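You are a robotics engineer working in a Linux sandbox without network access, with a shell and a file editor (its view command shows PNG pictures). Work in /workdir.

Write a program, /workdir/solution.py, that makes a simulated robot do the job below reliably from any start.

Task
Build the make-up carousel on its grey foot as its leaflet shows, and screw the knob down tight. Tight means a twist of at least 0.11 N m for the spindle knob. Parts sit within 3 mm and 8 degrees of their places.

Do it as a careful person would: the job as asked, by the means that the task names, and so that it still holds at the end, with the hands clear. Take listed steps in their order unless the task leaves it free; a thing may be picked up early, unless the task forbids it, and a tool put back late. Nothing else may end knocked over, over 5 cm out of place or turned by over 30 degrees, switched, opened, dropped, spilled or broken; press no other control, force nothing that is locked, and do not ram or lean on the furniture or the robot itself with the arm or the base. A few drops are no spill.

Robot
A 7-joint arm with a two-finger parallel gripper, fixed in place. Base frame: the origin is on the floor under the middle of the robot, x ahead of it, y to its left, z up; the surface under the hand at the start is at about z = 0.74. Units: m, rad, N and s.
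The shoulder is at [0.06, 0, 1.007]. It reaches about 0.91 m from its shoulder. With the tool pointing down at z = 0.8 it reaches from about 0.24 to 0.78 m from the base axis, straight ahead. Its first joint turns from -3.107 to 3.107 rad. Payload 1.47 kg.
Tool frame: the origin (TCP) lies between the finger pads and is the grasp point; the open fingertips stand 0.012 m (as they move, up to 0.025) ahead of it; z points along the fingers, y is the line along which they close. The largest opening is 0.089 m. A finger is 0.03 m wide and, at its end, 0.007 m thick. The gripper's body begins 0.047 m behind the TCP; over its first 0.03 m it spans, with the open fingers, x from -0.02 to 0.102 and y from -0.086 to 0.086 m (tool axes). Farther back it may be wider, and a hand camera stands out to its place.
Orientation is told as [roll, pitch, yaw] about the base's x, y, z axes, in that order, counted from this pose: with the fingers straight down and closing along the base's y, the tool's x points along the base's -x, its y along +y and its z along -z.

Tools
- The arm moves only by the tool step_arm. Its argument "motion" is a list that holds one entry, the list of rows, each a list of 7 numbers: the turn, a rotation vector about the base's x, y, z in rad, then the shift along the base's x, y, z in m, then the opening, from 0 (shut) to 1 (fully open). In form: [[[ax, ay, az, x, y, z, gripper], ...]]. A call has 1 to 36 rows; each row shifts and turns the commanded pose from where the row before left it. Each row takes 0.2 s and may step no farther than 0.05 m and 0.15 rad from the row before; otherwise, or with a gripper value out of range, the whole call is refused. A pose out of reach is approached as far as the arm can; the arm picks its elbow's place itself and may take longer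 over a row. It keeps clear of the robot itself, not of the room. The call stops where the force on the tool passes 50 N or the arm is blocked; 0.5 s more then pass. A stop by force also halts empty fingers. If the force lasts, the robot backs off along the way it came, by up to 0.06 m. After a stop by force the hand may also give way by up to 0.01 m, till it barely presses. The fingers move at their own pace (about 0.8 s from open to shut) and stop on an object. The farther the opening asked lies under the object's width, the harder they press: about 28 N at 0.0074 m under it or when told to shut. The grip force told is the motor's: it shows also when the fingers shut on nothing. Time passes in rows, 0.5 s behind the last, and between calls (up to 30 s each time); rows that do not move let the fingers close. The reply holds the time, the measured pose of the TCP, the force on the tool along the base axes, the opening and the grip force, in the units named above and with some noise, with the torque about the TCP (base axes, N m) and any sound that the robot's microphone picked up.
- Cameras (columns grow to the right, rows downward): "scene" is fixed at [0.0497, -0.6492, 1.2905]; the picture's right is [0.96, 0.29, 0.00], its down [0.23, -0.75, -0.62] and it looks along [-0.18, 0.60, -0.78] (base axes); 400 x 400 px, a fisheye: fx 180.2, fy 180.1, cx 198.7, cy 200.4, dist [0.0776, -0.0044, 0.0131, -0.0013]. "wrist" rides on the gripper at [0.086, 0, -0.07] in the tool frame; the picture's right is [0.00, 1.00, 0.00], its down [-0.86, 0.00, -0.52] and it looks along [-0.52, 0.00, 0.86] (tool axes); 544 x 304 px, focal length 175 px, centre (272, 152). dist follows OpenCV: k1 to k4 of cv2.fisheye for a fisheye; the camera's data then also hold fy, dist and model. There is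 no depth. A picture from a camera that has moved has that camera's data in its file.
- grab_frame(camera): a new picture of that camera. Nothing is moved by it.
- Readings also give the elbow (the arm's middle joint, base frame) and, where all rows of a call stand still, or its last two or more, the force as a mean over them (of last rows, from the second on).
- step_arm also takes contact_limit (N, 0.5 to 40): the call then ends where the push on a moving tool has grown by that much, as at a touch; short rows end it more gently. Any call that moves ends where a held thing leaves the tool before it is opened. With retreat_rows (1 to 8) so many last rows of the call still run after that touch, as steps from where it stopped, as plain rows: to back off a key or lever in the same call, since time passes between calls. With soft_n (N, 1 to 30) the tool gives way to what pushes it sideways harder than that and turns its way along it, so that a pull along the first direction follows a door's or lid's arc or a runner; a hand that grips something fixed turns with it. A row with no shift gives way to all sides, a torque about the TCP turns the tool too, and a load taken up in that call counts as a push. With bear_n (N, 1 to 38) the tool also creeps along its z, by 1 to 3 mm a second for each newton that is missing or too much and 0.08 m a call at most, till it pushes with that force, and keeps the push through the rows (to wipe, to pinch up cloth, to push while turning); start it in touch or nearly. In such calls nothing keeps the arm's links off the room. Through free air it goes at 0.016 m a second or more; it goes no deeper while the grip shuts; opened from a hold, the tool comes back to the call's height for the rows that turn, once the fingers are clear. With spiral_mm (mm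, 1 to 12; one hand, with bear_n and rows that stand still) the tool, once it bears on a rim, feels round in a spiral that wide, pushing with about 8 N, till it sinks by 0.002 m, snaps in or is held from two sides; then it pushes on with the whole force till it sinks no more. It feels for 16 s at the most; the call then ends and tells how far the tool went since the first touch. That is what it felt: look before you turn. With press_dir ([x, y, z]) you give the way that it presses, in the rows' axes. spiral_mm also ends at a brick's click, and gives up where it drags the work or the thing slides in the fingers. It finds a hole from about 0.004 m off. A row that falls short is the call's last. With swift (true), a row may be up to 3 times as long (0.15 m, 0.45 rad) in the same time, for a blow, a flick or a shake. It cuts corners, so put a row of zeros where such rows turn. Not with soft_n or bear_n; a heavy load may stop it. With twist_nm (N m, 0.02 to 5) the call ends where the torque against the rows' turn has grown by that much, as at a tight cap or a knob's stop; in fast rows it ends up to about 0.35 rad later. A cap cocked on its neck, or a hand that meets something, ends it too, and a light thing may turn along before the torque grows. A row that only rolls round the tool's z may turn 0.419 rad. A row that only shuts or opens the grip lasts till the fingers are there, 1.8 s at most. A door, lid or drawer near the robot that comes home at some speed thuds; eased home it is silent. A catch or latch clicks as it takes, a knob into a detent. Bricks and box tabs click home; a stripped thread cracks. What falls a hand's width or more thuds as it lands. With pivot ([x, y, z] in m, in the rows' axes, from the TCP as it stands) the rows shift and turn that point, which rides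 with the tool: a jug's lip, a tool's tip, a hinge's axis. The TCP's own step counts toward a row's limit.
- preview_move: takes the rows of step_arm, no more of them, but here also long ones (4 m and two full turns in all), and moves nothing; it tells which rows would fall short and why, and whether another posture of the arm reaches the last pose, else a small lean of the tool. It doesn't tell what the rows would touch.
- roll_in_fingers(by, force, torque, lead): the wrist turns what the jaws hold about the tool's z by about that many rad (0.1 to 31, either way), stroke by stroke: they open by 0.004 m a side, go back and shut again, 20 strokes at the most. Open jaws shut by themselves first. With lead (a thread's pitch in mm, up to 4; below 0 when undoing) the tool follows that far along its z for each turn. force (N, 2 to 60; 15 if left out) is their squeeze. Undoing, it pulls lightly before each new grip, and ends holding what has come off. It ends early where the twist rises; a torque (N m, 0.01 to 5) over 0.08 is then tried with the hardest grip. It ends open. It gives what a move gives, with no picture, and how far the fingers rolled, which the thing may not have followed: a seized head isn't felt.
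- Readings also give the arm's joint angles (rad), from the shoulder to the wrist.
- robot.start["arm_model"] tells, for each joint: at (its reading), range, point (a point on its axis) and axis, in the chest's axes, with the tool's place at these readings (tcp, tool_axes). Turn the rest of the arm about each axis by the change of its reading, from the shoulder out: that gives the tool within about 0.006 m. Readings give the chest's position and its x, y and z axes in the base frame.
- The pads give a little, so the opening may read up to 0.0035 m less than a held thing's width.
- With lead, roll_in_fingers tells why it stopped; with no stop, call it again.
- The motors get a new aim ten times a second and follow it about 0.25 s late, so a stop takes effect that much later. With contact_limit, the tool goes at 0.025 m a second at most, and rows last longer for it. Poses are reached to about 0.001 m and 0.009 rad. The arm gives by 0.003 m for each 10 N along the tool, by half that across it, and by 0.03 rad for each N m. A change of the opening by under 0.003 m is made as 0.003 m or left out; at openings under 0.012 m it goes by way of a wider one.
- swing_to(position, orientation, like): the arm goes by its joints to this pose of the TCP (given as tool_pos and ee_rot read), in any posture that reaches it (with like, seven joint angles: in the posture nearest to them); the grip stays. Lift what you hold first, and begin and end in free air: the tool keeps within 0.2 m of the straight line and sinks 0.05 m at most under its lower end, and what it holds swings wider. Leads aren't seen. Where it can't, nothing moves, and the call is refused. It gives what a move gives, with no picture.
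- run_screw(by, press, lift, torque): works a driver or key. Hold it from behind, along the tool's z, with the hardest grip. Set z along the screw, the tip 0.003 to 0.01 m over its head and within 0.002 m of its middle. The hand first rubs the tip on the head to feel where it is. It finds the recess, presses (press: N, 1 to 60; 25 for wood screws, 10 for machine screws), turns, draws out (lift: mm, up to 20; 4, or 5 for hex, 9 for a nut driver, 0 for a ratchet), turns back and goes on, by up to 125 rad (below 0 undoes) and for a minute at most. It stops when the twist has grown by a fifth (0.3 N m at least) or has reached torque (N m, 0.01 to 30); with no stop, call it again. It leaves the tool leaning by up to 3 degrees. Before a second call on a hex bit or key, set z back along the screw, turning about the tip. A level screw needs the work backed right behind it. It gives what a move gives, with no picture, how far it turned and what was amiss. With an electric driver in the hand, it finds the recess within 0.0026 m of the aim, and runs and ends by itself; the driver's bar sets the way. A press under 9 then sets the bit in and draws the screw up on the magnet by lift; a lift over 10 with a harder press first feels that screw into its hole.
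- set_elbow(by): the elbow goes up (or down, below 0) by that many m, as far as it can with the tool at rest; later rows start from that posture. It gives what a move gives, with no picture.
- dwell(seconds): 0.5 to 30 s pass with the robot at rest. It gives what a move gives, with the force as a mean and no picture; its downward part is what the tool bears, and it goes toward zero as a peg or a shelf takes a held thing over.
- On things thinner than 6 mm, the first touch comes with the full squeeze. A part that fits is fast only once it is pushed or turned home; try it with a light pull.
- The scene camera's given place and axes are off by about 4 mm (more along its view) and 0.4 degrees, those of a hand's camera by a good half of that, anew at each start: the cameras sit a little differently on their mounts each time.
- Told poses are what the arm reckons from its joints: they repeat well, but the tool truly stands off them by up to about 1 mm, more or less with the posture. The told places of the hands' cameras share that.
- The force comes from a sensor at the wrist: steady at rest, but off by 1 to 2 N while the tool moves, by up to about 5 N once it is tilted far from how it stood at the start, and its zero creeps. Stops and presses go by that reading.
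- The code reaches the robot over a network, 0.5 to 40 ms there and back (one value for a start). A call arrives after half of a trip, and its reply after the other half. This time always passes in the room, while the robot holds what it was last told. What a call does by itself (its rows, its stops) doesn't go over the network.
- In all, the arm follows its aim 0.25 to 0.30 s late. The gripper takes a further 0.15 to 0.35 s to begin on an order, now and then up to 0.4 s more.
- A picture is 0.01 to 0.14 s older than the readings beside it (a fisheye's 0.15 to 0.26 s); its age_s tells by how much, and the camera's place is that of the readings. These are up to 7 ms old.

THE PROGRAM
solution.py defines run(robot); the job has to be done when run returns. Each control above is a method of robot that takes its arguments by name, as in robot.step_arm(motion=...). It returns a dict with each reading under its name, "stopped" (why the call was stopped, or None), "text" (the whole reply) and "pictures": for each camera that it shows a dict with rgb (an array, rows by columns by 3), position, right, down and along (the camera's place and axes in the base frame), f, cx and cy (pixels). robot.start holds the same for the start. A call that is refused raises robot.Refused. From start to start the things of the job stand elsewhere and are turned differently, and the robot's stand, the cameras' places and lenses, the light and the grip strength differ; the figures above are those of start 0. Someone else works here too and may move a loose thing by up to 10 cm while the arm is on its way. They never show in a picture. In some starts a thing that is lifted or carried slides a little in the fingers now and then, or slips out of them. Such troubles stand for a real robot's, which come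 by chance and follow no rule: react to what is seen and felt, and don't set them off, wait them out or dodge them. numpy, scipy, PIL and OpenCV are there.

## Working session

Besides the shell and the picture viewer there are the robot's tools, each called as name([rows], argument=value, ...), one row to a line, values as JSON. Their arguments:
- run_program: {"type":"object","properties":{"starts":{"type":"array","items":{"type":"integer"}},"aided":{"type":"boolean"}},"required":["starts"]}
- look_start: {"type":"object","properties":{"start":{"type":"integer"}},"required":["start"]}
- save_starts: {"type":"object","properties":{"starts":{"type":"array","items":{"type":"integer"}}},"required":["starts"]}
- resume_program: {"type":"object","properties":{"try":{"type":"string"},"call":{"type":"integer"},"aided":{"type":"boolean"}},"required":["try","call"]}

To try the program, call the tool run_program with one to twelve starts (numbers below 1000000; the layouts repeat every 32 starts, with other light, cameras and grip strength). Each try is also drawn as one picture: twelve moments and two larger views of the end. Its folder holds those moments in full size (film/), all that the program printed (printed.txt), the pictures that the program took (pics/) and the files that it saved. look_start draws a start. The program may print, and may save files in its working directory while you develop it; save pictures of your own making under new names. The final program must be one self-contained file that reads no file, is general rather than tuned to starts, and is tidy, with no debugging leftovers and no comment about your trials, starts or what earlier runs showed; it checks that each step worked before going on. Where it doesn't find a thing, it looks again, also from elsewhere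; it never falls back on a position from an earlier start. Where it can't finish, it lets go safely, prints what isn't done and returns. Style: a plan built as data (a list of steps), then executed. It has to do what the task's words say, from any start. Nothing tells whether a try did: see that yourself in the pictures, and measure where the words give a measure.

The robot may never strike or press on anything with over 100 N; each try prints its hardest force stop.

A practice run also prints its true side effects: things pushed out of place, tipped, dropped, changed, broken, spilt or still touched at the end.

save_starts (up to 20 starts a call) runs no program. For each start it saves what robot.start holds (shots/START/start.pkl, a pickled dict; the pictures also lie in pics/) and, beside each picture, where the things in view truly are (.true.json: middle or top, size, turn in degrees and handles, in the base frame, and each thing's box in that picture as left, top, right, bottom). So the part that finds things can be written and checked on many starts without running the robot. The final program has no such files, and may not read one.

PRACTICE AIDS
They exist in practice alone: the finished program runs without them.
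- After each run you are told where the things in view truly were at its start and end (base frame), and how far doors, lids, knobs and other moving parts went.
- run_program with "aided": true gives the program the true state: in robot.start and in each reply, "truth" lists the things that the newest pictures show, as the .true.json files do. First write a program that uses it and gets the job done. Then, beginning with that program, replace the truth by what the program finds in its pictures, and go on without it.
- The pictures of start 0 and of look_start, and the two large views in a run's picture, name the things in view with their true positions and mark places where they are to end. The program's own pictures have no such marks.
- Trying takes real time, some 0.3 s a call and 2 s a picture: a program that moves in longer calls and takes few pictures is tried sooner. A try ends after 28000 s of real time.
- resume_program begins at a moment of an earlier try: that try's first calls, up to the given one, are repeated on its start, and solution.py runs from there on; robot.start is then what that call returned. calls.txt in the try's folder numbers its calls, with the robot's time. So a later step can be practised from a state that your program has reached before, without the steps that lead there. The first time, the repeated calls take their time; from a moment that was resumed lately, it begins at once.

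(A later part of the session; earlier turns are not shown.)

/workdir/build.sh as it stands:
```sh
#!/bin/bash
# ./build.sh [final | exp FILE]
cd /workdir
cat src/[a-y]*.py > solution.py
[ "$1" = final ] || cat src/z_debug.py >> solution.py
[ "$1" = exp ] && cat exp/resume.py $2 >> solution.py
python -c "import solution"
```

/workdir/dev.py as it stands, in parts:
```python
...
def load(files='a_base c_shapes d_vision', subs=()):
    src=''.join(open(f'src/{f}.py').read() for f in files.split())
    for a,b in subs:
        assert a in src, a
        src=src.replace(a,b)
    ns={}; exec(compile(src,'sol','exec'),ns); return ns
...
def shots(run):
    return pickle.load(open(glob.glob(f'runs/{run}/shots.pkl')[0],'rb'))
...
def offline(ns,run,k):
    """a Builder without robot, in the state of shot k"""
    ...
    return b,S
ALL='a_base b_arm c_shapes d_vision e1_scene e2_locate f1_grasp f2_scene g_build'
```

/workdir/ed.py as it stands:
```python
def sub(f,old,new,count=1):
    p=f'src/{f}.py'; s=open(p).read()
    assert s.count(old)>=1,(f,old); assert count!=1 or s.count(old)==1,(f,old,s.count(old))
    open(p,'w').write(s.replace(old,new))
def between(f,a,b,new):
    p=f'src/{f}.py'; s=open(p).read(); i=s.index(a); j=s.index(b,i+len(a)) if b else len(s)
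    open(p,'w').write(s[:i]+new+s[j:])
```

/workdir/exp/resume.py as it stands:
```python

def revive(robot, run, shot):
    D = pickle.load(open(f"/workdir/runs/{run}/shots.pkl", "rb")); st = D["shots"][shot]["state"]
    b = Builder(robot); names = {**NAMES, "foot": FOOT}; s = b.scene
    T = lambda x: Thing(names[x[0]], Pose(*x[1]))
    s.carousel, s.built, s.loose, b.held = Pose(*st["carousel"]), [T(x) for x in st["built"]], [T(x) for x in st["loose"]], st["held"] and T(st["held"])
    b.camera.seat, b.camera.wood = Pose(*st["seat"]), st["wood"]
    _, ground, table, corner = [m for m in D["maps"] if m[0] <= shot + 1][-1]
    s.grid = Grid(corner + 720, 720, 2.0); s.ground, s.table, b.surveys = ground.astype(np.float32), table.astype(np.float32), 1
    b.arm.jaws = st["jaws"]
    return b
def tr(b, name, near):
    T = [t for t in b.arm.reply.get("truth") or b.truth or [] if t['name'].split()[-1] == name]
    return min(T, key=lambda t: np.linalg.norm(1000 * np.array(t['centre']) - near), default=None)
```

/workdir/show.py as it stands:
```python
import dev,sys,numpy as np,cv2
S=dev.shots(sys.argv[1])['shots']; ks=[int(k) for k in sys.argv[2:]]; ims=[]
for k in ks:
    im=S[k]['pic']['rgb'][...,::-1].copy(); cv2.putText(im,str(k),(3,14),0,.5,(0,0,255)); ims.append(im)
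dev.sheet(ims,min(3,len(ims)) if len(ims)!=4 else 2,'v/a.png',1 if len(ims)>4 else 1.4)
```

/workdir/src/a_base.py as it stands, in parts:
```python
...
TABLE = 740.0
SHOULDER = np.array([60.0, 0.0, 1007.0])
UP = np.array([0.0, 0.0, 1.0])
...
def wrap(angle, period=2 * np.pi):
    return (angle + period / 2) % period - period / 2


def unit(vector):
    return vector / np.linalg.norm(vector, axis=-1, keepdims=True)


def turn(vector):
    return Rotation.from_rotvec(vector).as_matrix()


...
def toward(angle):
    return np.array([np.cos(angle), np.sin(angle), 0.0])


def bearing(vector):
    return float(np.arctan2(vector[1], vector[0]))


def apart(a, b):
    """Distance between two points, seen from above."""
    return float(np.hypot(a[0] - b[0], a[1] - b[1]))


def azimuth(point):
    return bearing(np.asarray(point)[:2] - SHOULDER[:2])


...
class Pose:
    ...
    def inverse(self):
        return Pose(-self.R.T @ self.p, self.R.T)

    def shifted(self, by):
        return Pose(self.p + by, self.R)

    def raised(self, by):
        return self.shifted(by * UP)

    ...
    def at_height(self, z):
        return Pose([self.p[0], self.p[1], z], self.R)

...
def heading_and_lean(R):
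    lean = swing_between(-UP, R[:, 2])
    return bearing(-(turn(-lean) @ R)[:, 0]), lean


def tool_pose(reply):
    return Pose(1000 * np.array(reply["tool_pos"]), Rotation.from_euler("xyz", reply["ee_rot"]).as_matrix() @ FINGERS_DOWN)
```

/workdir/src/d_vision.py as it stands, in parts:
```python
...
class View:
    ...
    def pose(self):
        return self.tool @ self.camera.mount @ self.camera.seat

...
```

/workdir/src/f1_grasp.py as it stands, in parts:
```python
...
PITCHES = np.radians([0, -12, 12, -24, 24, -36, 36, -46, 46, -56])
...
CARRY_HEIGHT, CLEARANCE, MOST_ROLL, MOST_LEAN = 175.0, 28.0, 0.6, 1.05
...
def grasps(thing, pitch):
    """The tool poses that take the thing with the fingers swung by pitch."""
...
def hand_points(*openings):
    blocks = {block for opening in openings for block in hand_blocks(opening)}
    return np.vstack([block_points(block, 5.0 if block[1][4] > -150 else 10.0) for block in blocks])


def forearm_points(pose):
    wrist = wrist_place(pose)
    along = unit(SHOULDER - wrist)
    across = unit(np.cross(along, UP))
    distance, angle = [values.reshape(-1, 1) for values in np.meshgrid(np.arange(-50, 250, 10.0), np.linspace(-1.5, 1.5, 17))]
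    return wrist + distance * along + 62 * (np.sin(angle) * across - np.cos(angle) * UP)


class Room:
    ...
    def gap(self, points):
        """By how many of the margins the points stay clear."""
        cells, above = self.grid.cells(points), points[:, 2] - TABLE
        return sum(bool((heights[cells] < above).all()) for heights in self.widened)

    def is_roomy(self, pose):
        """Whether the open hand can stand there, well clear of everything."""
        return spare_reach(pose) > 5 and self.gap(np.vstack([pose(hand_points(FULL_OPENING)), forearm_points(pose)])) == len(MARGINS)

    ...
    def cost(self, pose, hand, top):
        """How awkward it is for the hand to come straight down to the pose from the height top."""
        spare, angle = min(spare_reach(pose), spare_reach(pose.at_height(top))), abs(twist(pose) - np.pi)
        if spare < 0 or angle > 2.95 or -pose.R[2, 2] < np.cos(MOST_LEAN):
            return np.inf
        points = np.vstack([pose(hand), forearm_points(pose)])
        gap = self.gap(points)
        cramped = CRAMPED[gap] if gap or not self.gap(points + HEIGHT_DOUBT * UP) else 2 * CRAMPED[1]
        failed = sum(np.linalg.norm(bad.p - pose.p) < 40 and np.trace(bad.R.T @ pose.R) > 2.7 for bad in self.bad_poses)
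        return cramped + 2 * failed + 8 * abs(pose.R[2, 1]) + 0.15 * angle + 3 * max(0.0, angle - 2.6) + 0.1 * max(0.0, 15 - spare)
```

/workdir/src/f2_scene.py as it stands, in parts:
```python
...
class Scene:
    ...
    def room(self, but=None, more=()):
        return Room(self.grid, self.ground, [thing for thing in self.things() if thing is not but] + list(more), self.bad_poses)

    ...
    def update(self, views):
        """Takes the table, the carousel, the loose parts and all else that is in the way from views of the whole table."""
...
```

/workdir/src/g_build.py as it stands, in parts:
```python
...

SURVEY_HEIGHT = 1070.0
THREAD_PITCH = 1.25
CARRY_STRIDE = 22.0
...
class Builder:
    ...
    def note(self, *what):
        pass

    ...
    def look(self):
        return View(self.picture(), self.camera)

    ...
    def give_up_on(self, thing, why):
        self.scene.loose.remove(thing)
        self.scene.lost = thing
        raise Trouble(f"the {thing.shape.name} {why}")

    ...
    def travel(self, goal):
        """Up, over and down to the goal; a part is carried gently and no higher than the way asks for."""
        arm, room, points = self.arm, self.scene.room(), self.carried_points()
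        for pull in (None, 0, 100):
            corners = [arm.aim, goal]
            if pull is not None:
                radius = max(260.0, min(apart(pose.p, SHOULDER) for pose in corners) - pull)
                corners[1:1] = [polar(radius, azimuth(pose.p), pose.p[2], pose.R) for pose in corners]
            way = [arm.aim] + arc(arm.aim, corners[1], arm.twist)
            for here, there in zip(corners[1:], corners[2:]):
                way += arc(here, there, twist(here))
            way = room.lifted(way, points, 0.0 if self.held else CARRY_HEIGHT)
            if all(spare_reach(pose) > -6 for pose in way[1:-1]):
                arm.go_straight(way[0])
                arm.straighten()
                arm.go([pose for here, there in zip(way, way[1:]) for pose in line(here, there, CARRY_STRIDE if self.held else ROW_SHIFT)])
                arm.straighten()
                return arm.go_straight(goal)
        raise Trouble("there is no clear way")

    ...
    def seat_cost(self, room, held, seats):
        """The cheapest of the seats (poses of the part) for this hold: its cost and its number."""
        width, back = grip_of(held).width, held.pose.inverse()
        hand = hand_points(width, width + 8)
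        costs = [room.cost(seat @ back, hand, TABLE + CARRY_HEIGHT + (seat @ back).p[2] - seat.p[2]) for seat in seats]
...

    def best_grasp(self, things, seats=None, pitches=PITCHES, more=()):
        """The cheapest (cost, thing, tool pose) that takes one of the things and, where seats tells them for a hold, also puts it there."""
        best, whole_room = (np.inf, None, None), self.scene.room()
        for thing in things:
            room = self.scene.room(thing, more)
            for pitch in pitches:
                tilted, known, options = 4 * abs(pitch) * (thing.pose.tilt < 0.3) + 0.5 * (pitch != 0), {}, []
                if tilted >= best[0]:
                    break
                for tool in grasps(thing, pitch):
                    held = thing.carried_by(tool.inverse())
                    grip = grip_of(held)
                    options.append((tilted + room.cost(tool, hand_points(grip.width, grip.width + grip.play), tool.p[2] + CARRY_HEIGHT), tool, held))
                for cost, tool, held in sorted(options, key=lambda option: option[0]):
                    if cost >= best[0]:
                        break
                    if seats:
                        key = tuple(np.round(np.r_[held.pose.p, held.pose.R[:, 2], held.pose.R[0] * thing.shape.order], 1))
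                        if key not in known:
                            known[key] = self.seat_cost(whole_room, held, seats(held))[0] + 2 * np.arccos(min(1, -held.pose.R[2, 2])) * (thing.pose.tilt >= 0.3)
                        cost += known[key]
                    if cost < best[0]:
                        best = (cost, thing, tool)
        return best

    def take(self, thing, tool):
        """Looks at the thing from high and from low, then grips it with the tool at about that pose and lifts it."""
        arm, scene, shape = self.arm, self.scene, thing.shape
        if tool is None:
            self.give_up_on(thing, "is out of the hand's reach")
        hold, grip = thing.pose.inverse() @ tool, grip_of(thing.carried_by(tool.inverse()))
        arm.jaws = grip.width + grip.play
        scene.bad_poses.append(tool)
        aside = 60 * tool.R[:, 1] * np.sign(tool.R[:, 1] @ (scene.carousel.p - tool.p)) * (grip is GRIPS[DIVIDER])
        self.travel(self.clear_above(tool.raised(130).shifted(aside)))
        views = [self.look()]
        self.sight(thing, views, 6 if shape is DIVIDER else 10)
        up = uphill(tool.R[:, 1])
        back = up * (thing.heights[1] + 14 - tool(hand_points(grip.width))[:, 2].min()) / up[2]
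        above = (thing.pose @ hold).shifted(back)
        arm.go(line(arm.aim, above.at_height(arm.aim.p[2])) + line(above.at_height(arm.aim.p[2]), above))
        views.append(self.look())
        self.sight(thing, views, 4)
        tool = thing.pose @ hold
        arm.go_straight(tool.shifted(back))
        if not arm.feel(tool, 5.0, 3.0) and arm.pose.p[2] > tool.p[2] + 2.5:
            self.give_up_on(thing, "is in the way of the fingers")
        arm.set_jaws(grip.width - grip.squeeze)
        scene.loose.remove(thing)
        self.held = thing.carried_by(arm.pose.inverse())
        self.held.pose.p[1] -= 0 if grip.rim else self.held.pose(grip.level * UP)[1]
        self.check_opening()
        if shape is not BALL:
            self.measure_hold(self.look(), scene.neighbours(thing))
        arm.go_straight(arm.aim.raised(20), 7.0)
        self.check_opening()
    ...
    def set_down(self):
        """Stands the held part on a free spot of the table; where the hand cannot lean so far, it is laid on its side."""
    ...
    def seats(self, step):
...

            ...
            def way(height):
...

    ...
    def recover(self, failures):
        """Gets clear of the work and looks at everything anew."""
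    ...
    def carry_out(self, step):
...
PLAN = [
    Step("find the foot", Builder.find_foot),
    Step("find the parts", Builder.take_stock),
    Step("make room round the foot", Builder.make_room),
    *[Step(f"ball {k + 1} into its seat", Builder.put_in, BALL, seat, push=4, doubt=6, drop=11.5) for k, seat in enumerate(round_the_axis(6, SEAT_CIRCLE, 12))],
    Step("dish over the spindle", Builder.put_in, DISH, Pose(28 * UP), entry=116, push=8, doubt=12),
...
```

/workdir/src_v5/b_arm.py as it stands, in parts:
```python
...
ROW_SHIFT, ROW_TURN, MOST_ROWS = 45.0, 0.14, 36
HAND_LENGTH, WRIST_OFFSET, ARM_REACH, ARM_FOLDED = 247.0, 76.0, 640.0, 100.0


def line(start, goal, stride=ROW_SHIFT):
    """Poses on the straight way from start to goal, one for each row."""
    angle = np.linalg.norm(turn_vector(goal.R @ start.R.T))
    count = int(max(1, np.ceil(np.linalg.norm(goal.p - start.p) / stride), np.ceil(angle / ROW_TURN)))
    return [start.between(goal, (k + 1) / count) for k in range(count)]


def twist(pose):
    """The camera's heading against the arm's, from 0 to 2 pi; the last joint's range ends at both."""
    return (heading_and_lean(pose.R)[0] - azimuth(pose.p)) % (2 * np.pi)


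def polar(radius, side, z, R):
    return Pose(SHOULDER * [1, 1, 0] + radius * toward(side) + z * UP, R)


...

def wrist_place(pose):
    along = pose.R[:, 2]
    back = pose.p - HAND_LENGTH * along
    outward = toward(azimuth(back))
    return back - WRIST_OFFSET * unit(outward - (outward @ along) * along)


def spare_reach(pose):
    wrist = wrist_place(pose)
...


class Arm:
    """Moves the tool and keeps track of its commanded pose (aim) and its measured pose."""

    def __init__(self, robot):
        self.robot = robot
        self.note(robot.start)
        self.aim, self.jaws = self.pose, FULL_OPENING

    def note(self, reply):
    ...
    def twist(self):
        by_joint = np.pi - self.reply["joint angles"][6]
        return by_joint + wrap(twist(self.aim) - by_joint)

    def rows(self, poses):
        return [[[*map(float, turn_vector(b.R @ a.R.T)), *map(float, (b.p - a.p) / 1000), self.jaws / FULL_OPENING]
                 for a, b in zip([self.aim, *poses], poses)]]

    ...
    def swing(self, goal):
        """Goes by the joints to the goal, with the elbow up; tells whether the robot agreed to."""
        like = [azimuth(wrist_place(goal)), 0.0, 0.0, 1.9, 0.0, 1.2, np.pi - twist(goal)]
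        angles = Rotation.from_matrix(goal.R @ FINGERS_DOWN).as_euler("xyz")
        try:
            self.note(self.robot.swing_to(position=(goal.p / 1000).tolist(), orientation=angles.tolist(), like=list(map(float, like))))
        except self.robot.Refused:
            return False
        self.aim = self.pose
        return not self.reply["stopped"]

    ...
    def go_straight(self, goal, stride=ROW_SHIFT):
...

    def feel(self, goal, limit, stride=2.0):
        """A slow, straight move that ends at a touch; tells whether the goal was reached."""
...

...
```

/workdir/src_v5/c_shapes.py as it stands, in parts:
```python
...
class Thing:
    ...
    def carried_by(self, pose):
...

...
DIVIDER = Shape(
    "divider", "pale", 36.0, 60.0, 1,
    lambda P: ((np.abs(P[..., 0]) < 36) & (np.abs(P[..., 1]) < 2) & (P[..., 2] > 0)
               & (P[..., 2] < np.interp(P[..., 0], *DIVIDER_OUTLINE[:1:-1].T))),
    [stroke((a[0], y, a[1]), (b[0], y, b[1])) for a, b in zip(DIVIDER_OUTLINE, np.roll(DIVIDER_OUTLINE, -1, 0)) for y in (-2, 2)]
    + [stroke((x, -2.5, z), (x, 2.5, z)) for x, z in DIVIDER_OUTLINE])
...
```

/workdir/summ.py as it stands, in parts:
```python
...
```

```bash
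cd /workdir && python summ.py 038
```

```text
== 038_start9
   divider 4 | [613 #78 c400] TROUBLE a pose was out of reach || ['out of reach, approached as far as the arm can: row 1 (row 1: joint 5 at its end (1 is at the shoulder); short by 0.00
   divider 4 | [617 #78 c403] TROUBLE a pose was out of reach || ['out of reach, approached as far as the arm can: row 1 (row 1: joint 5, 7 at its end (1 is at the shoulder); short by 0
   divider 4 | [621 #78 c406] TROUBLE a pose was out of reach || ["out of reach, approached as far as the arm can: row 4 (row 4: the arm can't take that pose from this posture; short by
   divider 4 | [625 #78 c409] TROUBLE a pose was out of reach || ['out of reach, approached as far as the arm can: row 2 (row 2: joint 5, 7 at its end (1 is at the shoulder); short by 0
   divider 4 | [630 #78 c412] TROUBLE a pose was out of reach || ["out of reach, approached as far as the arm can: row 6 (row 6: the arm can't take that pose from this posture; short by
   divider 4 | [632 #78 c415] TROUBLE a pose was out of reach || ["out of reach, approached as far as the arm can: row 1 (row 1: the arm can't take that pose from this posture; short by
   divider 4 | [636 #78 c418] TROUBLE a pose was out of reach || ['out of reach, approached as far as the arm can: row 1 (row 1: joint 1, 5 at its end (1 is at the shoulder); short by 0
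   divider 4 | [643 #78 c421] TROUBLE a pose was out of reach || ['out of reach, approached as far as the arm can: row 16 (row 16: joint 6 at its end (1 is at the shoulder); short by 0.
   last: divider 4    refused swing_to  cpu 30
== 038_start22
   make room | [129 #18 c72] set down column [650. 348. 740.] | err [ 364.  -274.     0.5] mytilt 0 yaw -41 tilt 0
   make room | [163 #21 c89] set down collar [142. 310. 740.] | err [ -68. -298.    0.] mytilt 0 yaw 0 tilt 0
   ball 1 | [203 #26 c116] UNSEATED ball 1  | err [ 46.8 124.6  12. ] mytilt 0 yaw 0 tilt 0
   ball 1 | [222 #29 c128] SEATED ball 3  | err [-0.2  0.6 -0. ] mytilt 0 yaw 0 tilt 27
   ball 6 | [401 #51 c243] TROUBLE the ball is in the way of the fingers || ["stopped in row 7: the force on the tool changed by as much as was asked; the commanded pose now lies on 
   ball 6 | [444 #57 c269] stray ball [501.61 365.07 748.  ] 0.84 [501.61 363.07 753.  ] | err [-0.4  2.1  0. ] mytilt 0 yaw 0 tilt 16
   ball 6 | [498 #70 c310] TROUBLE the cup is not where it was || []
   ball 6 | [559 #83 c354] TROUBLE the ball is in the way of the fingers || ["stopped in row 9: the force on the tool changed by as much as was asked; the commanded pose now lies on 
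   ball 6 | [607 #89 c382] stray ball [502.61 364.07 748.  ] 0.84 [501.61 365.07 753.  ] | err [0.6 1.1 0. ] mytilt 0 yaw 0 tilt 16
   ball 6 | [664 #102 c424] TROUBLE the ball is in the way of the fingers || ["stopped in row 9: the force on the tool changed by as much as was asked; the commanded pose now lies on
   ball 6 | [712 #108 c453] stray ball [501.61 365.07 748.  ] 0.85 [498.61 360.07 758.  ] | err [-0.4  2.1  0. ] mytilt 0 yaw 0 tilt 16
   ball 6 | [769 #121 c496] TROUBLE the ball is in the way of the fingers || ["stopped in row 9: the force on the tool changed by as much as was asked; the commanded pose now lies on
   ball 6 | [818 #127 c526] stray ball [501.61 364.07 748.  ] 0.83 [501.61 361.07 758.  ] | err [-0.4  1.1  0. ] mytilt 0 yaw 0 tilt 16
   ball 6 | [874 #140 c568] TROUBLE the ball is in the way of the fingers || ["stopped in row 9: the force on the tool changed by as much as was asked; the commanded pose now lies on
   ball 6 | [920 #146 c596] stray ball [502.61 364.07 748.  ] 0.82 [501.61 360.07 758.  ] | err [0.6 1.1 0. ] mytilt 0 yaw 0 tilt 16
   ball 6 | [978 #159 c639] TROUBLE the ball is in the way of the fingers || ["stopped in row 9: the force on the tool changed by as much as was asked; the commanded pose now lies on
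   ball 6 | [1021 #165 c666] stray ball [501.61 364.07 748.  ] 0.84 [502.61 360.07 758.  ] | err [-0.4  1.1  0. ] mytilt 0 yaw 0 tilt 16
   ball 6 | [1078 #178 c706] TROUBLE the ball is in the way of the fingers || ["stopped in row 9: the force on the tool changed by as much as was asked; the commanded pose now lies o
   last: ball 6 [1078 #178 c706] TRO cpu 51
```

```bash
cd /workdir; grep -n -A14 "STEP divider 4" runs/038_start9/log.txt | cut -c1-330; sed -n 392,402p runs/038_start9/calls.txt | cut -c1-220; python show.py 038_start22 50 51 82 83
```

```text
123:[587 #75 c386] STEP divider 4 into its groove
124-[593 #76 c390] sight divider [545.85 588.34 745.  ] r[-0.0, 0.0, -1.576] 0.27 | err [2.8 5.3 0. ] mytilt 0 yaw -2 tilt 0
125-[595 #77 c392] sight divider [544.31 584.57 745.  ] r[-0.0, 0.0, -1.578] 0.24 | err [1.3 1.6 0. ] mytilt 0 yaw -2 tilt 0
126-[601 #78 c396] gripped divider [-33.15   0.03  56.14] r[0.002, 2.514, -0.002] 0.14 | err [-0.7  1.6 -0. ] mytilt 0 yaw 1 tilt 0
127-[613 #78 c400] TROUBLE a pose was out of reach || ['out of reach, approached as far as the arm can: row 1 (row 1: joint 5 at its end (1 is at the shoulder); short by 0.005 m and 0.0 rad)']
128-[617 #78 c403] TROUBLE a pose was out of reach || ['out of reach, approached as far as the arm can: row 1 (row 1: joint 5, 7 at its end (1 is at the shoulder); short by 0.005 m and 0.017 rad)']
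129-   refused swing_to [0.07 0.42 0.92] it found no way there; nothing moved
130-[621 #78 c406] TROUBLE a pose was out of reach || ["out of reach, approached as far as the arm can: row 4 (row 4: the arm can't take that pose from this posture; short by 0.018 m and 0.0 rad)"]
131-   refused swing_to [0.06 0.41 0.9 ] it found no way there; nothing moved
132-[625 #78 c409] TROUBLE a pose was out of reach || ['out of reach, approached as far as the arm can: row 2 (row 2: joint 5, 7 at its end (1 is at the shoulder); short by 0.019 m and 0.07 rad)']
133-   refused swing_to [0.07 0.43 0.94] it found no way there; nothing moved
134-[630 #78 c412] TROUBLE a pose was out of reach || ["out of reach, approached as far as the arm can: row 6 (row 6: the arm can't take that pose from this posture; short by 0.007 m and 0.017 rad)"]
135-   refused swing_to [0.05 0.41 0.84] it found no way there; nothing moved
136-[632 #78 c415] TROUBLE a pose was out of reach || ["out of reach, approached as far as the arm can: row 1 (row 1: the arm can't take that pose from this posture; short by 0.017 m and 0.052 rad)"]
137-   refused swing_to [0.06 0.41 0.85] it found no way there; nothing moved
392 595.2 s grab_frame
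393 596.4 s step_arm
394 599.5 s step_arm
395 601.0 s step_arm
396 601.0 s grab_frame
397 602.5 s step_arm
398 604.0 s step_arm
399 612.4 s step_arm
400 613.2 s step_arm
401 615.0 s step_arm
402 616.1 s step_arm
```

View /workdir/v/a.png

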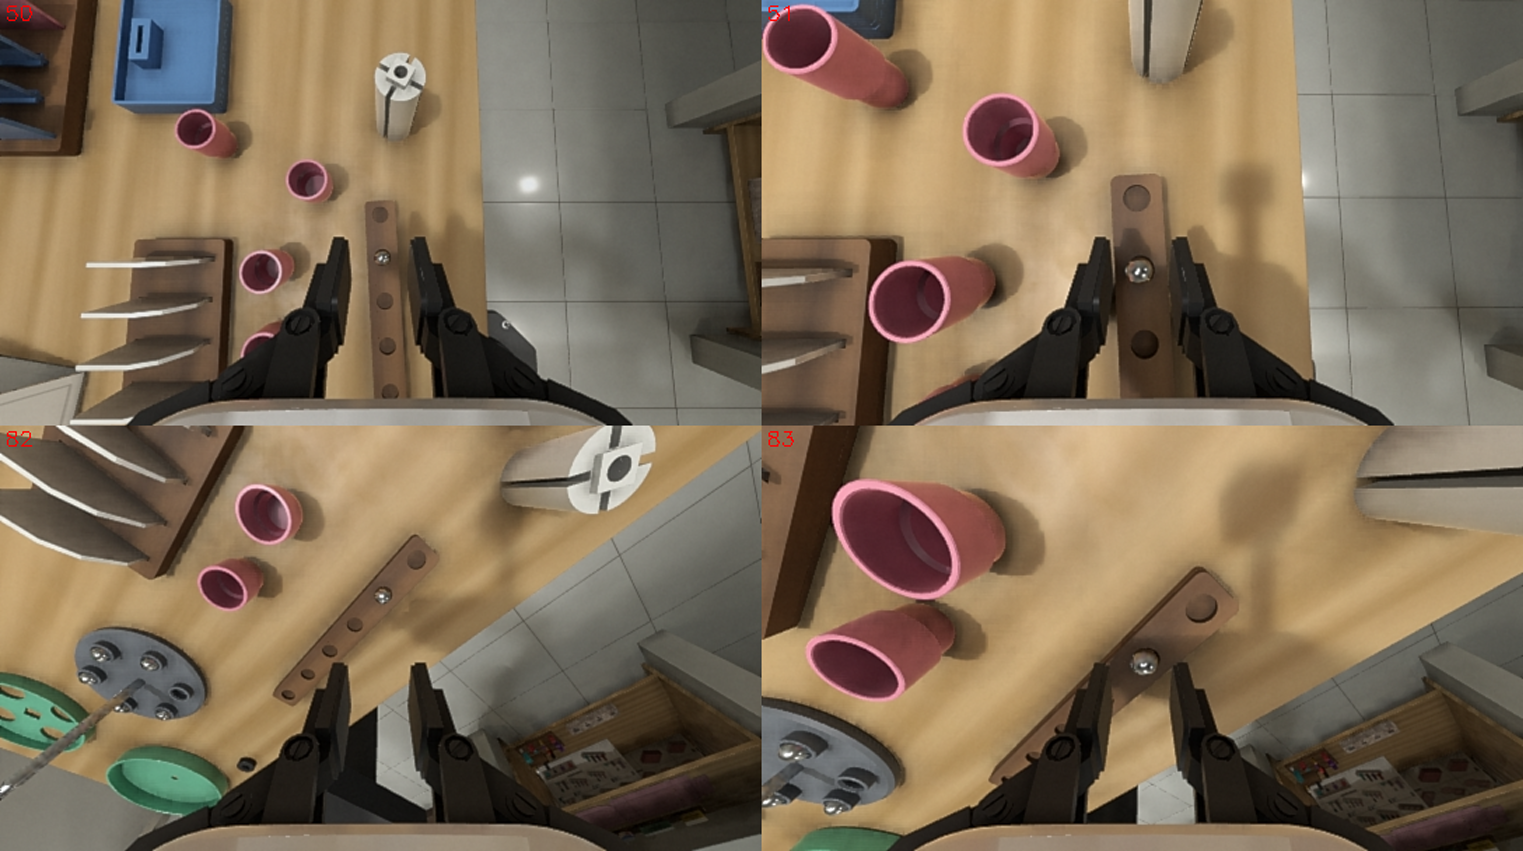

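```bash
cd /workdir && grep -n -B3 -m2 "in the way" runs/038_start22/log.txt | cut -c1-260 | tail -5; python - <<'E'
import dev,numpy as np,pickle
np.set_printoptions(suppress=True,precision=3,linewidth=200)
S=dev.shots('038_start9')['shots']
for k in range(70,len(S)): r=S[k]['reply']; print(k,S[k]['tag'][1],np.array(r['tool_pos']),np.array(r['ee_rot']),np.array(r['joint angles']))
st=pickle.load(open('shots/0/start.pkl','rb')); 
m=st['arm_model']
for k,v in m.items():
    if k=='joints':
        for j in v: print(j)
    else: print(k,v)
print(st.keys())
E
```

```text
--
68-[541 #81 c346] surveyed missing {} moved [] carousel [219.07 490.29 740.  ] r[0.0, 0.0, -0.011]
69-[553 #82 c350] sight ball [501.61 365.07 748.  ] r[0.0, 0.0, 0.0] 0.40 | err [-0.4  2.1  0. ] mytilt 0 yaw 0 tilt 16
70-[555 #83 c352] sight ball [501.61 365.07 748.  ] r[0.0, 0.0, 0.0] 0.40 | err [-0.4  2.1  0. ] mytilt 0 yaw 0 tilt 16
71:[559 #83 c354] TROUBLE the ball is in the way of the fingers || ["stopped in row 9: the force on the tool changed by as much as was asked; the commanded pose now lies on the row's line, as far along as the tool got"]
70 take [0.444 0.568 0.94 ] [ 0.003  0.419 -1.48 ] [ 0.618  0.574  0.374  1.494  0.113  0.796 -0.822]
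71 take [0.503 0.575 0.847] [-0.002  0.419 -1.534] [ 0.641  0.833  0.304  1.326  0.113  0.712 -0.869]
72 take [0.503 0.575 0.81 ] [-0.004  0.419 -1.525] [ 0.637  0.894  0.307  1.333  0.108  0.651 -0.894]
73 insert [0.25  0.466 0.994] [-0.007  0.415 -1.168] [ 1.023 -0.079  0.044  2.145  0.442  0.866 -1.164]
74 insert [0.25  0.464 0.94 ] [-0.007  0.416 -1.166] [ 1.025 -0.017  0.056  2.234  0.503  0.726 -1.243]
75 inspect [0.228 0.514 0.941] [-0.004  0.005 -1.162] [ 1.216  0.257  0.04   1.794 -0.005  1.089 -0.723]
76 take [0.485 0.571 0.94 ] [ 0.     0.63  -1.471] [ 0.721  0.593  0.143  1.484  0.593  0.717 -1.232]
77 take [0.545 0.582 0.847] [-0.002  0.628 -1.573] [ 0.717  0.876  0.117  1.278  0.618  0.625 -1.239]
78 take [0.544 0.578 0.81 ] [-0.002  0.628 -1.581] [ 0.703  0.927  0.147  1.299  0.637  0.555 -1.283]
79 run [0.216 0.507 1.009] [ 0.002  0.043 -1.868] [ 1.166  0.923  0.442  0.569  2.786 -1.648 -3.018]
at [-0.90146, -0.04346, -0.01274, 1.76174, -0.00052, 1.42262, 2.22739]
range [[-3.05433, 3.05433], [-2.02458, 2.05949], [-3.05433, 3.05433], [-0.05236, 3.15905], [-3.05433, 3.05433], [-1.65806, 3.10669], [-3.05433, 3.05433]]
point [[0.06, 0.0, 0.0], [0.06, 0.0, 0.0], [0.0521, 0.01, 0.2927], [0.0841, -0.0316, 0.295], [0.2979, -0.3089, 0.3213], [0.2979, -0.3089, 0.3213], [0.3443, -0.3692, 0.2244]]
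axis [[0.0, 0.0, 1.0], [0.7842, 0.6205, 0.0], [-0.0269, 0.034, 0.9991], [0.792, 0.6105, 0.0006], [0.6039, -0.7834, -0.1469], [0.792, 0.6106, 0.0], [0.0004, -0.0005, -1.0]]
slides [False, False, False, False, False, False, False]
tcp [0.3444, -0.3692, 0.0746]
tool_axes [[-1.0, -0.0002, -0.0004], [-0.0002, 1.0, -0.0005], [0.0004, -0.0005, -1.0]]
dict_keys(['stopped', 'text', 'clock', 'tool_pos', 'ee_rot', 'wrist_force', 'torque', 'opening', 'finger_force', 'joint angles', 'elbow', 'chest position', 'chest axes', 'pictures', 'arm_model'])
```

```bash
cd /workdir && cat > t32.py <<'E'
import dev,numpy as np,glob,pickle,os
ns=dev.load(dev.ALL); globals().update({k:v for k,v in ns.items() if not k.startswith('__')})
np.set_printoptions(suppress=True,precision=2,linewidth=200)
if not os.path.exists('data/joints.pkl'):
    D=[]
    for run in sorted(glob.glob('runs/03[168]*')+glob.glob('runs/029*')):
        for x in dev.shots(run[5:])['shots']: D.append((run[5:],x['tag'][1:2],x['reply']['tool_pos'],x['reply']['ee_rot'],x['reply']['joint angles']))
    pickle.dump(D,open('data/joints.pkl','wb'))
D=pickle.load(open('data/joints.pkl','rb'))
def wrist(pose,n=4):
    along=pose.R[:,2]; back=pose.p-HAND_LENGTH*along; forearm=toward(azimuth(back))
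    for _ in range(n):
        offset=unit(forearm-(forearm@along)*along); place=back-WRIST_OFFSET*offset; d=np.linalg.norm(place-SHOULDER)
        dip=np.arccos(np.clip((351.2**2+d*d-297.7**2)/(2*351.2*d),-1,1))+0.222-np.arcsin((place-SHOULDER)[2]/d)
        forearm=np.cos(dip)*toward(azimuth(place))-np.sin(dip)*UP
    offset=unit(forearm-(forearm@along)*along)
    j7=np.arctan2(offset@pose.R[:,1],offset@pose.R[:,0])
    hinge=unit(np.cross(forearm,along)); level=toward(azimuth(place)+np.pi/2)
    j5=np.arctan2(np.cross(level,hinge)@forearm,level@hinge)
    return j5,np.arccos(forearm@along),-j7
X=[]
for run,tag,p,r,q in D:
    P=tool_pose(dict(tool_pos=p,ee_rot=r)); lean=np.arccos(-P.R[2,2])
    X.append((lean,*wrist(P),q[4],q[5],q[6],q[2],np.pi-twist(P)))
X=np.array(X); m=(X[:,0]>0.15)
print(m.sum(),'j7 err new',np.percentile(np.abs(wrap(X[m,3]-X[m,6])),[50,90,99,100]),'old',np.percentile(np.abs(wrap(X[m,8]-X[m,6])),[50,90,99,100]))
i=np.argsort(-np.abs(X[:,1]))[:60:3]; print(X[i])
E
python t32.py
```

```text
765 j7 err new [0.01 0.11 0.25 0.81] old [0.01 0.19 0.86 1.46]
[[ 0.81 -1.61  0.55  2.25 -1.24  0.12  2.16 -0.95  0.7 ]
 [ 0.8  -1.3   0.58  1.89 -1.09  0.39  1.8  -0.93  0.7 ]
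 [ 0.84 -1.    1.04  2.18 -1.03  1.08  2.2   0.47  1.  ]
 [ 0.83 -0.89  1.19  1.98 -0.82  1.12  1.93  0.47  0.98]
 [ 0.63  0.74  0.66 -1.29  0.62  0.62 -1.24  0.12 -0.69]
 [ 0.42  0.63  0.76  1.03  0.61  0.75  1.04  0.06  1.67]
 [ 0.42 -0.55  0.69 -1.77 -0.54  0.69 -1.78 -0.01 -2.25]
 [ 0.42  0.5   0.73 -1.24  0.5   0.73 -1.24  0.06 -0.79]
 [ 0.42  0.48  0.73 -1.2   0.4   0.71 -1.15  0.4  -0.79]
 [ 0.42  0.46  1.15  1.21  0.46  1.15  1.21  0.09  1.62]
 [ 0.42 -0.45  0.68 -2.07 -0.29  0.65 -2.15 -0.13 -2.44]
 [ 0.42  0.44  0.87 -1.16  0.44  0.87 -1.16  0.04 -0.79]
 [ 0.42 -0.42  0.74 -2.1  -0.28  0.71 -2.17 -0.13 -2.44]
 [ 0.41 -0.4   1.03  1.18  0.04  0.99  0.98 -0.49  0.91]
 [ 0.42 -0.39  1.48  2.05 -0.19  1.44  1.93 -0.48  1.82]
 [ 0.42 -0.38  0.71  0.89 -0.18  0.68  0.78 -0.18  0.58]
 [ 0.42  0.36  0.7  -0.84 -0.    0.68 -0.65  0.33 -0.55]
 [ 0.42 -0.35  0.78  0.83 -0.17  0.76  0.74 -0.17  0.56]
 [ 0.21 -0.32  0.34 -2.31 -0.74  0.43 -2.01  0.51 -2.61]
 [ 0.42 -0.31  1.44 -0.75 -0.32  1.44 -0.74 -0.14 -1.02]]/workdir/t32.py:23: RuntimeWarning: invalid value encountered in arccos
  P=tool_pose(dict(tool_pos=p,ee_rot=r)); lean=np.arccos(-P.R[2,2])
```

```bash
cd /workdir && cat > e2.py <<'E'
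from ed import *
between('b_arm','HAND_LENGTH, WRIST_OFFSET','\n\ndef line','''UPPER_ARM, FOREARM, FOREARM_KINK, WRIST_OFFSET, HAND_LENGTH = 297.7, 351.2, 0.222, 76.0, 247.0
ARM_REACH, ARM_FOLDED, MOST_FOREARM_ROLL, MOST_HAND_ROLL = 640.0, 100.0, 1.9, 2.95


class Posture:
    """How the arm stands at a tool pose while its elbow is up."""

    def __init__(self, pose):
        along = pose.R[:, 2]
        back = pose.p - HAND_LENGTH * along
        forearm = toward(azimuth(back))
        for _ in range(3):
            self.wrist = back - WRIST_OFFSET * unit(forearm - (forearm @ along) * along)
            distance, side = np.linalg.norm(self.wrist - SHOULDER), azimuth(self.wrist)
            bend = np.arccos(min(1.0, (FOREARM ** 2 + distance ** 2 - UPPER_ARM ** 2) / (2 * FOREARM * distance)))
            dip = bend + FOREARM_KINK - np.arcsin((self.wrist - SHOULDER)[2] / distance)
            forearm = np.cos(dip) * toward(side) - np.sin(dip) * UP
        across = toward(side + np.pi / 2)
        self.forearm_roll = np.arctan2(along @ across, along @ (-np.sin(dip) * toward(side) - np.cos(dip) * UP))
        self.hand_roll = -bearing(forearm @ pose.R)
        self.spare = min(ARM_REACH - distance, (self.wrist - SHOULDER) @ toward(azimuth(pose.p)) - ARM_FOLDED)

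    def allowed(self, spare):
        return self.spare > spare and abs(self.forearm_roll) < MOST_FOREARM_ROLL and abs(self.hand_roll) < MOST_HAND_ROLL
''')
between('b_arm','def twist(pose):','def polar','''def twist(pose, hand_roll=None):
    """The camera's heading against the arm's, from about 0 to 2 pi; the last joint's range ends at both."""
    by_joint = np.pi - (Posture(pose).hand_roll if hand_roll is None else hand_roll)
    return by_joint + wrap(heading_and_lean(pose.R)[0] - azimuth(pose.p) - by_joint)


''')
between('b_arm','def wrist_place(pose):','class Arm:','''def is_passable(way):
    """Whether the arm can follow the poses without a joint coming to its end."""
    postures = [Posture(pose) for pose in way]
    return (all(posture.spare > -6 and abs(posture.forearm_roll) < MOST_FOREARM_ROLL + 0.2 for posture in postures[1:-1])
            and np.abs(np.diff([posture.hand_roll for posture in postures[2:]])).max(initial=0) < np.pi)


''')
between('b_arm','        by_joint = np.pi - self.reply','\n    def rows','''        return twist(self.aim, self.reply["joint angles"][6])
''')
sub('b_arm','''        like = [azimuth(wrist_place(goal)), 0.0, 0.0, 1.9, 0.0, 1.2, np.pi - twist(goal)]
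''','''        posture = Posture(goal)
        like = [azimuth(posture.wrist), 0.0, 0.0, 1.9, posture.forearm_roll, 1.2, posture.hand_roll]
''')
sub('f1_grasp','wrist = wrist_place(pose)','wrist = Posture(pose).wrist')
sub('f1_grasp','return spare_reach(pose) > 5 and','return Posture(pose).allowed(5) and')
between('f1_grasp','        spare, angle = min(spare_reach','        points = np.vstack([pose(hand)','''        low, high = Posture(pose), Posture(pose.at_height(top))
        if not (low.allowed(0) and high.allowed(0)) or -pose.R[2, 2] < np.cos(MOST_LEAN):
            return np.inf
''')
between('f1_grasp','        return cramped + 2 * failed',None,'''        strained = (0.15 * abs(low.hand_roll) + 3 * max(0.0, abs(low.hand_roll) - 2.6) + 2 * max(0.0, abs(low.forearm_roll) - 1)
                    + 0.1 * max(0.0, 15 - min(low.spare, high.spare)))
        return cramped + strained + 2 * failed + 8 * abs(pose.R[2, 1])
''')
between('g_build','        for pull in (None, 0, 100):','            way = [arm.aim] + arc','''        for pull, share in ((None, 1), (0, 1), (100, 1), (0, 0.5), (100, 0.5), (0, 0), (100, 0), (200, 0)):
            corners = [arm.aim, goal]
            if pull is not None:  # a way round, nearer to the shoulder and with less of a lean
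                radius = max(260.0, min(apart(pose.p, SHOULDER) for pose in corners) - pull)
                corners[1:1] = [polar(radius, azimuth(pose.p), pose.p[2], turn((share - 1) * heading_and_lean(pose.R)[1]) @ pose.R) for pose in corners]
''')
sub('g_build','if all(spare_reach(pose) > -6 for pose in way[1:-1]):','if is_passable(way):')
sub('g_build','''        if not arm.feel(tool, 5.0, 3.0) and arm.pose.p[2] > tool.p[2] + 2.5:
            self.give_up_on(thing, "is in the way of the fingers")
''','''        if not arm.feel(tool, 5.0, 3.0):
            self.note("touched", arm.pose.p[2] - tool.p[2], arm.force)
            if arm.pose.p[2] > tool.p[2] + min(grip.depth - 1.2, 5.0):
                self.give_up_on(thing, "is in the way of the fingers")
            arm.go_straight(arm.pose.raised(0.7))
''')
E
python e2.py && ./build.sh && cat > t33.py <<'E'
import dev,numpy as np,glob,pickle,os,time
ns=dev.load(dev.ALL); globals().update({k:v for k,v in ns.items() if not k.startswith('__')})
np.set_printoptions(suppress=True,precision=2,linewidth=200)
D=pickle.load(open('data/joints.pkl','rb')); X=[]
for run,tag,p,r,q in D:
    P=tool_pose(dict(tool_pos=p,ee_rot=r)); po=Posture(P); X.append((po.forearm_roll-q[4],wrap(po.hand_roll-q[6]),po.spare))
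print(np.percentile(np.abs(X),[50,90,99],axis=0))
b,S=dev.offline(ns,'038_start9',76); s=b.scene
step=[st for st in PLAN if st.title.startswith('divider 4')][0]
thing=[t for t in s.loose if t.shape is DIVIDER][0]; room=s.room(thing); whole=s.room(); seats=b.seats(step)
for pitch in PITCHES:
    for tool in grasps(thing,pitch):
        held=thing.carried_by(tool.inverse()); c=room.cost(tool,hand_points(4,18),tool.p[2]+175); T=seats[0]@held.pose.inverse(); po=Posture(T)
        print(round(np.degrees(pitch)),round(c,2),round(b.seat_cost(whole,held,seats)[0],2),np.array([po.forearm_roll,po.hand_roll,po.spare,Posture(tool).spare]), whole.gap(T(hand_points(4,12))))
t=time.time(); print(b.best_grasp([thing],lambda h:seats)[0],time.time()-t)
E
python t33.py
```

```text
[[  0.02   0.02 151.41]
 [  0.19   0.12 231.67]
 [  0.56   0.38 262.06]]
0 inf 1.35 [  0.    -2.35 138.73 -44.27] 3
0 inf 1.12 [  0.     0.79 138.73 -44.27] 3
-12 inf 1.37 [ 0.16 -2.48 97.11 -7.26] 3
-12 inf 16.15 [ -0.25   1.03 175.07 -84.81] 0
12 inf 16.32 [ -0.25  -2.11 175.07 -84.81] 0
12 inf 1.1 [ 0.16  0.66 97.11 -7.26] 3
-24 inf 1.38 [ 0.26 -2.55 54.06 24.2 ] 3
-24 inf inf [  -0.66    1.41  202.03 -127.06] 0
24 inf inf [  -0.66   -1.73  202.03 -127.06] 0
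24 inf 1.09 [ 0.26  0.6  54.06 24.2 ] 3
-36 0.22 inf [ 0.36 -2.55 16.06 44.12] 2
-36 inf inf [  -1.13    1.87  215.19 -165.  ] 0
36 inf inf [  -1.13   -1.27  215.19 -165.  ] 0
36 0.25 inf [ 0.36  0.59 16.06 44.12] 2
-46 0.5 inf [  0.47  -2.47 -14.14  55.01] 1
-46 inf inf [  -1.44    2.18  221.59 -196.03] 0
46 inf inf [  -1.44   -0.96  221.59 -196.03] 0
46 0.45 inf [  0.47   0.67 -14.14  55.01] 1
-56 1.14 inf [  0.57  -2.46 -42.56  61.11] 1
-56 inf inf [  -1.65    2.42  225.91 -224.55] 0
inf 0.05510377883911133
```

```bash
cd /workdir && python - <<'E'
from ed import *
sub('g_build',"grip.width + grip.play), tool.p[2] + CARRY_HEIGHT), tool, held))","grip.width + grip.play), max(tool.p[2] + LOOK_HEIGHT, TABLE + 200)), tool, held))")
sub('g_build',"tool.raised(130).shifted(aside)","tool.raised(LOOK_HEIGHT).shifted(aside)")
sub('g_build',"SURVEY_HEIGHT = 1070.0\n","SURVEY_HEIGHT, LOOK_HEIGHT = 1070.0, 130.0\n")
E
cat > exp/stand.py <<'E'
def _run(robot):
    b = Builder(robot); s, arm = b.scene, b.arm
    for step in PLAN[:2]: b.carry_out(step)
    ds = sorted([t for t in s.loose if t.shape is DIVIDER], key=lambda t: apart(t.pose.p, SHOULDER))
    thing = ds[0]
    for k, pitch in enumerate([0, -24, 24, -36, 36, -12, -46, 0]):
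        b.note("STEP", "stand", pitch)
        try:
            tool = b.best_grasp([thing], pitches=np.radians([pitch]))[2]
            if tool is None: continue
            b.take(thing, tool)
            thing = b.set_down()
            arm.go_straight(arm.aim.raised(70)); b.look(); b.note("set down", thing)
            t = tr(b, "divider", thing.middle)
            if t["tilt"] > 3: ds.pop(0); s.loose.remove(thing); thing = ds[0]
        except Trouble as e:
            b.note("TROUBLE", e); b.recover(2); thing = [t for t in s.loose if t.shape is DIVIDER][-1]
E
./build.sh exp exp/stand.py
```

```text
(no output)
```

run_program(starts=[9,3], aided=true)

```text
start 9: the program ran to its end; ended at 192 s after 130 calls; force stops 0; side effects: none; picture: runs/039_start9/film.png
truly, at the start (base frame, m): carousel foot middle [0.23, 0.514, 0.812], turned 46.0 degrees; turntable dish middle [0.024, 0.379, 0.752], turned -3.0 degrees; grooved column middle [0.594, 0.443, 0.785], turned 145.0 degrees; dish divider middle [0.424, 0.578, 0.775], turned -88.0 degrees; dish divider middle [0.464, 0.58, 0.775], turned -88.0 degrees; dish divider middle [0.504, 0.581, 0.775], turned -88.0 degrees; dish divider middle [0.544, 0.583, 0.775], turned -88.0 degrees; cup deck middle [0.033, 0.559, 0.748], turned -1.0 degrees; brush cup middle [0.234, 0.314, 0.762], turned -17.0 degrees; brush cup middle [0.37, 0.44, 0.762], turned 19.0 degrees; brush cup middle [0.515, 0.396, 0.762], turned 111.0 degrees; brush cup middle [0.375, 0.368, 0.762], turned 152.0 degrees; bearing ball middle [0.497, 0.266, 0.748], turned -159.0 degrees; bearing ball middle [0.596, 0.382, 0.748], turned -45.0 degrees; bearing ball middle [0.288, 0.389, 0.748], turned -4.0 degrees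; bearing ball middle [0.402, 0.494, 0.748], turned -9.0 degrees
truly, at the end (base frame, m): carousel foot middle [0.23, 0.514, 0.812], turned 46.0 degrees; turntable dish middle [0.024, 0.379, 0.752], turned -3.0 degrees; grooved column middle [0.594, 0.443, 0.785], turned 145.0 degrees; dish divider middle [0.461, 0.459, 0.77], turned -135.0 degrees; dish divider middle [0.464, 0.58, 0.775], turned -88.0 degrees; dish divider middle [0.504, 0.581, 0.775], turned -88.0 degrees; dish divider middle [0.544, 0.583, 0.775], turned -88.0 degrees; cup deck middle [0.033, 0.559, 0.748], turned -1.0 degrees; brush cup middle [0.234, 0.314, 0.762], turned -17.0 degrees; brush cup middle [0.37, 0.44, 0.762], turned 19.0 degrees; brush cup middle [0.515, 0.396, 0.762], turned 111.0 degrees; brush cup middle [0.375, 0.368, 0.762], turned 152.0 degrees; bearing ball middle [0.497, 0.266, 0.748], turned -159.0 degrees; bearing ball middle [0.596, 0.382, 0.748], turned -45.0 degrees; bearing ball middle [0.222, 0.381, 0.748], turned -123.0 degrees; bearing ball middle [0.288, 0.389, 0.748], turned -4.0 degrees

start 3: the program ran to its end; ended at 755 s after 655 calls; force stops 0; side effects: none; picture: runs/039_start3/film.png
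truly, at the start (base frame, m): carousel foot middle [0.166, 0.51, 0.812], turned 162.0 degrees; turntable dish middle [-0.05, 0.376, 0.752], turned -10.0 degrees; grooved column middle [0.138, 0.366, 0.785], turned -105.0 degrees; dish divider middle [0.351, 0.583, 0.775], turned -103.0 degrees; dish divider middle [0.39, 0.575, 0.775], turned -103.0 degrees; dish divider middle [0.429, 0.566, 0.775], turned -103.0 degrees; dish divider middle [0.468, 0.557, 0.775], turned -103.0 degrees; cup deck middle [-0.038, 0.568, 0.748], turned 2.0 degrees; brush cup middle [0.107, 0.292, 0.762], turned -110.0 degrees; brush cup middle [0.619, 0.402, 0.762], turned -56.0 degrees; brush cup middle [0.271, 0.373, 0.762], turned -145.0 degrees; brush cup middle [0.577, 0.478, 0.762], turned 114.0 degrees; bearing ball middle [0.456, 0.365, 0.748], turned 161.0 degrees; bearing ball middle [0.294, 0.494, 0.748], turned -37.0 degrees; bearing ball middle [0.487, 0.416, 0.748], turned -83.0 degrees; bearing ball middle [0.301, 0.448, 0.748], turned 1.0 degrees
truly, at the end (base frame, m): carousel foot middle [0.202, 0.545, 0.812], turned 159.0 degrees; turntable dish middle [-0.05, 0.376, 0.752], turned -10.0 degrees; grooved column middle [0.138, 0.366, 0.785], turned -105.0 degrees; dish divider middle [0.568, 0.331, 0.77], turned -150.0 degrees; dish divider middle [0.39, 0.575, 0.775], turned -103.0 degrees; dish divider middle [0.429, 0.566, 0.775], turned -103.0 degrees; dish divider middle [0.468, 0.557, 0.775], turned -103.0 degrees; cup deck middle [-0.038, 0.568, 0.748], turned 2.0 degrees; brush cup middle [0.107, 0.292, 0.762], turned -110.0 degrees; brush cup middle [0.619, 0.402, 0.762], turned -56.0 degrees; brush cup middle [0.271, 0.373, 0.762], turned -145.0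 degrees; brush cup middle [0.577, 0.478, 0.762], turned 114.0 degrees; bearing ball middle [0.456, 0.365, 0.748], turned 161.0 degrees; bearing ball middle [0.294, 0.494, 0.748], turned -37.0 degrees; bearing ball middle [0.487, 0.416, 0.748], turned -83.0 degrees; bearing ball middle [0.301, 0.448, 0.748], turned 1.0 degrees
```

```bash
cd /workdir && for f in runs/039*/log.txt; do grep -E "STEP stand|set down|TROUBLE|gripped|touched|Error" $f | sed 's/ r\[[^]]*\]//' | cut -c1-150; done
```

```text
[55 #13 c41] TROUBLE the foot is not where it was || []
[134 #36 c112] TROUBLE the cup is not where it was || []
[220 #59 c185] TROUBLE the cup is not where it was || []
[305 #82 c258] TROUBLE the cup is not where it was || []
[387 #105 c329] TROUBLE the cup is not where it was || []
[468 #128 c400] TROUBLE the cup is not where it was || []
[551 #151 c472] TROUBLE the cup is not where it was || []
[642 #174 c545] TROUBLE the cup is not where it was || []
[642 #174 c545] STEP stand 0
[656 #177 c555] gripped divider [-0.21  0.15 60.2 ] 0.58 | err [-0.   0.3 -0. ] mytilt 0 yaw 0 tilt 0
[674 #177 c562] set down divider [568. 330. 740.] | err [ 100. -227.   -5.] mytilt 0 yaw -47 tilt 0
[675 #178 c564] set down divider [568. 330. 740.] | err [-1.  0.  0.] mytilt 0 yaw -0 tilt 0
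[675 #178 c564] STEP stand -24
[688 #181 c574] gripped divider [-20.37  -0.28  61.46] 0.55 | err [0.1 0.3 0. ] mytilt 0 yaw -0 tilt 0
[701 #181 c581] set down divider [568. 330. 740.] | err [-1.  0.  0.] mytilt 0 yaw -0 tilt 0
[702 #182 c583] set down divider [568. 330. 740.] | err [0. 0. 0.] mytilt 0 yaw -0 tilt 0
[702 #182 c583] STEP stand 24
[702 #182 c583] STEP stand -36
[702 #182 c583] STEP stand 36
[702 #182 c583] STEP stand -12
[714 #185 c593] gripped divider [-9.98  0.02 61.98] 0.36 | err [-0.4 -0.1 -0. ] mytilt 0 yaw 0 tilt 0
[728 #185 c600] set down divider [568. 330. 740.] | err [0. 0. 0.] mytilt 0 yaw -0 tilt 0
[729 #186 c602] set down divider [568. 330. 740.] | err [0. 0. 0.] mytilt 0 yaw -0 tilt 0
[729 #186 c602] STEP stand -46
[729 #186 c602] STEP stand 0
[741 #189 c612] gripped divider [ 0.21  0.24 60.3 ] 0.40 | err [-0.1  0.4  0. ] mytilt 0 yaw 0 tilt 0
[754 #189 c619] set down divider [568. 330. 740.] | err [0. 0. 0.] mytilt 0 yaw -0 tilt 0
[755 #190 c621] set down divider [568. 330. 740.] | err [ 0. -1.  0.] mytilt 0 yaw -0 tilt 0
[76 #15 c51] STEP stand 0
[94 #18 c61] gripped divider [-0.03  0.18 60.9 ] 0.52 | err [-0.1  0.4 -0. ] mytilt 0 yaw 0 tilt 0
[109 #18 c68] set down divider [460. 458. 740.] | err [  -4. -122.   -5.] mytilt 0 yaw -47 tilt 0
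[110 #19 c70] set down divider [460. 458. 740.] | err [-1. -1.  0.] mytilt 0 yaw -0 tilt 1
[110 #19 c70] STEP stand -24
[122 #22 c80] gripped divider [-20.21  -0.24  62.18] 0.46 | err [-0.7 -0.   0. ] mytilt 0 yaw 1 tilt 0
[135 #22 c87] set down divider [460. 458. 740.] | err [-1. -1.  0.] mytilt 0 yaw -0 tilt 0
[137 #23 c89] set down divider [460. 458. 740.] | err [-1.  1.  0.] mytilt 0 yaw -0 tilt 1
[137 #23 c89] STEP stand 24
[137 #23 c89] STEP stand -36
[137 #23 c89] STEP stand 36
[137 #23 c89] STEP stand -12
[152 #26 c101] gripped divider [-10.14   0.1   62.35] 0.43 | err [-0.4 -0.1 -0. ] mytilt 0 yaw -0 tilt 0
[165 #26 c108] set down divider [460. 458. 740.] | err [-1.  2.  0.] mytilt 0 yaw -0 tilt 0
[166 #27 c110] set down divider [460. 458. 740.] | err [-1.  0.  0.] mytilt 0 yaw -0 tilt 1
[166 #27 c110] STEP stand -46
[166 #27 c110] STEP stand 0
[178 #30 c120] gripped divider [-0.35  0.06 60.2 ] 0.53 | err [-1.  -0.3 -0. ] mytilt 0 yaw 0 tilt 0
[191 #30 c127] set down divider [460. 458. 740.] | err [-2.  0.  0.] mytilt 0 yaw -0 tilt 0
[192 #31 c129] set down divider [460. 458. 740.] | err [-1. -1.  0.] mytilt 0 yaw -0 tilt 0
```

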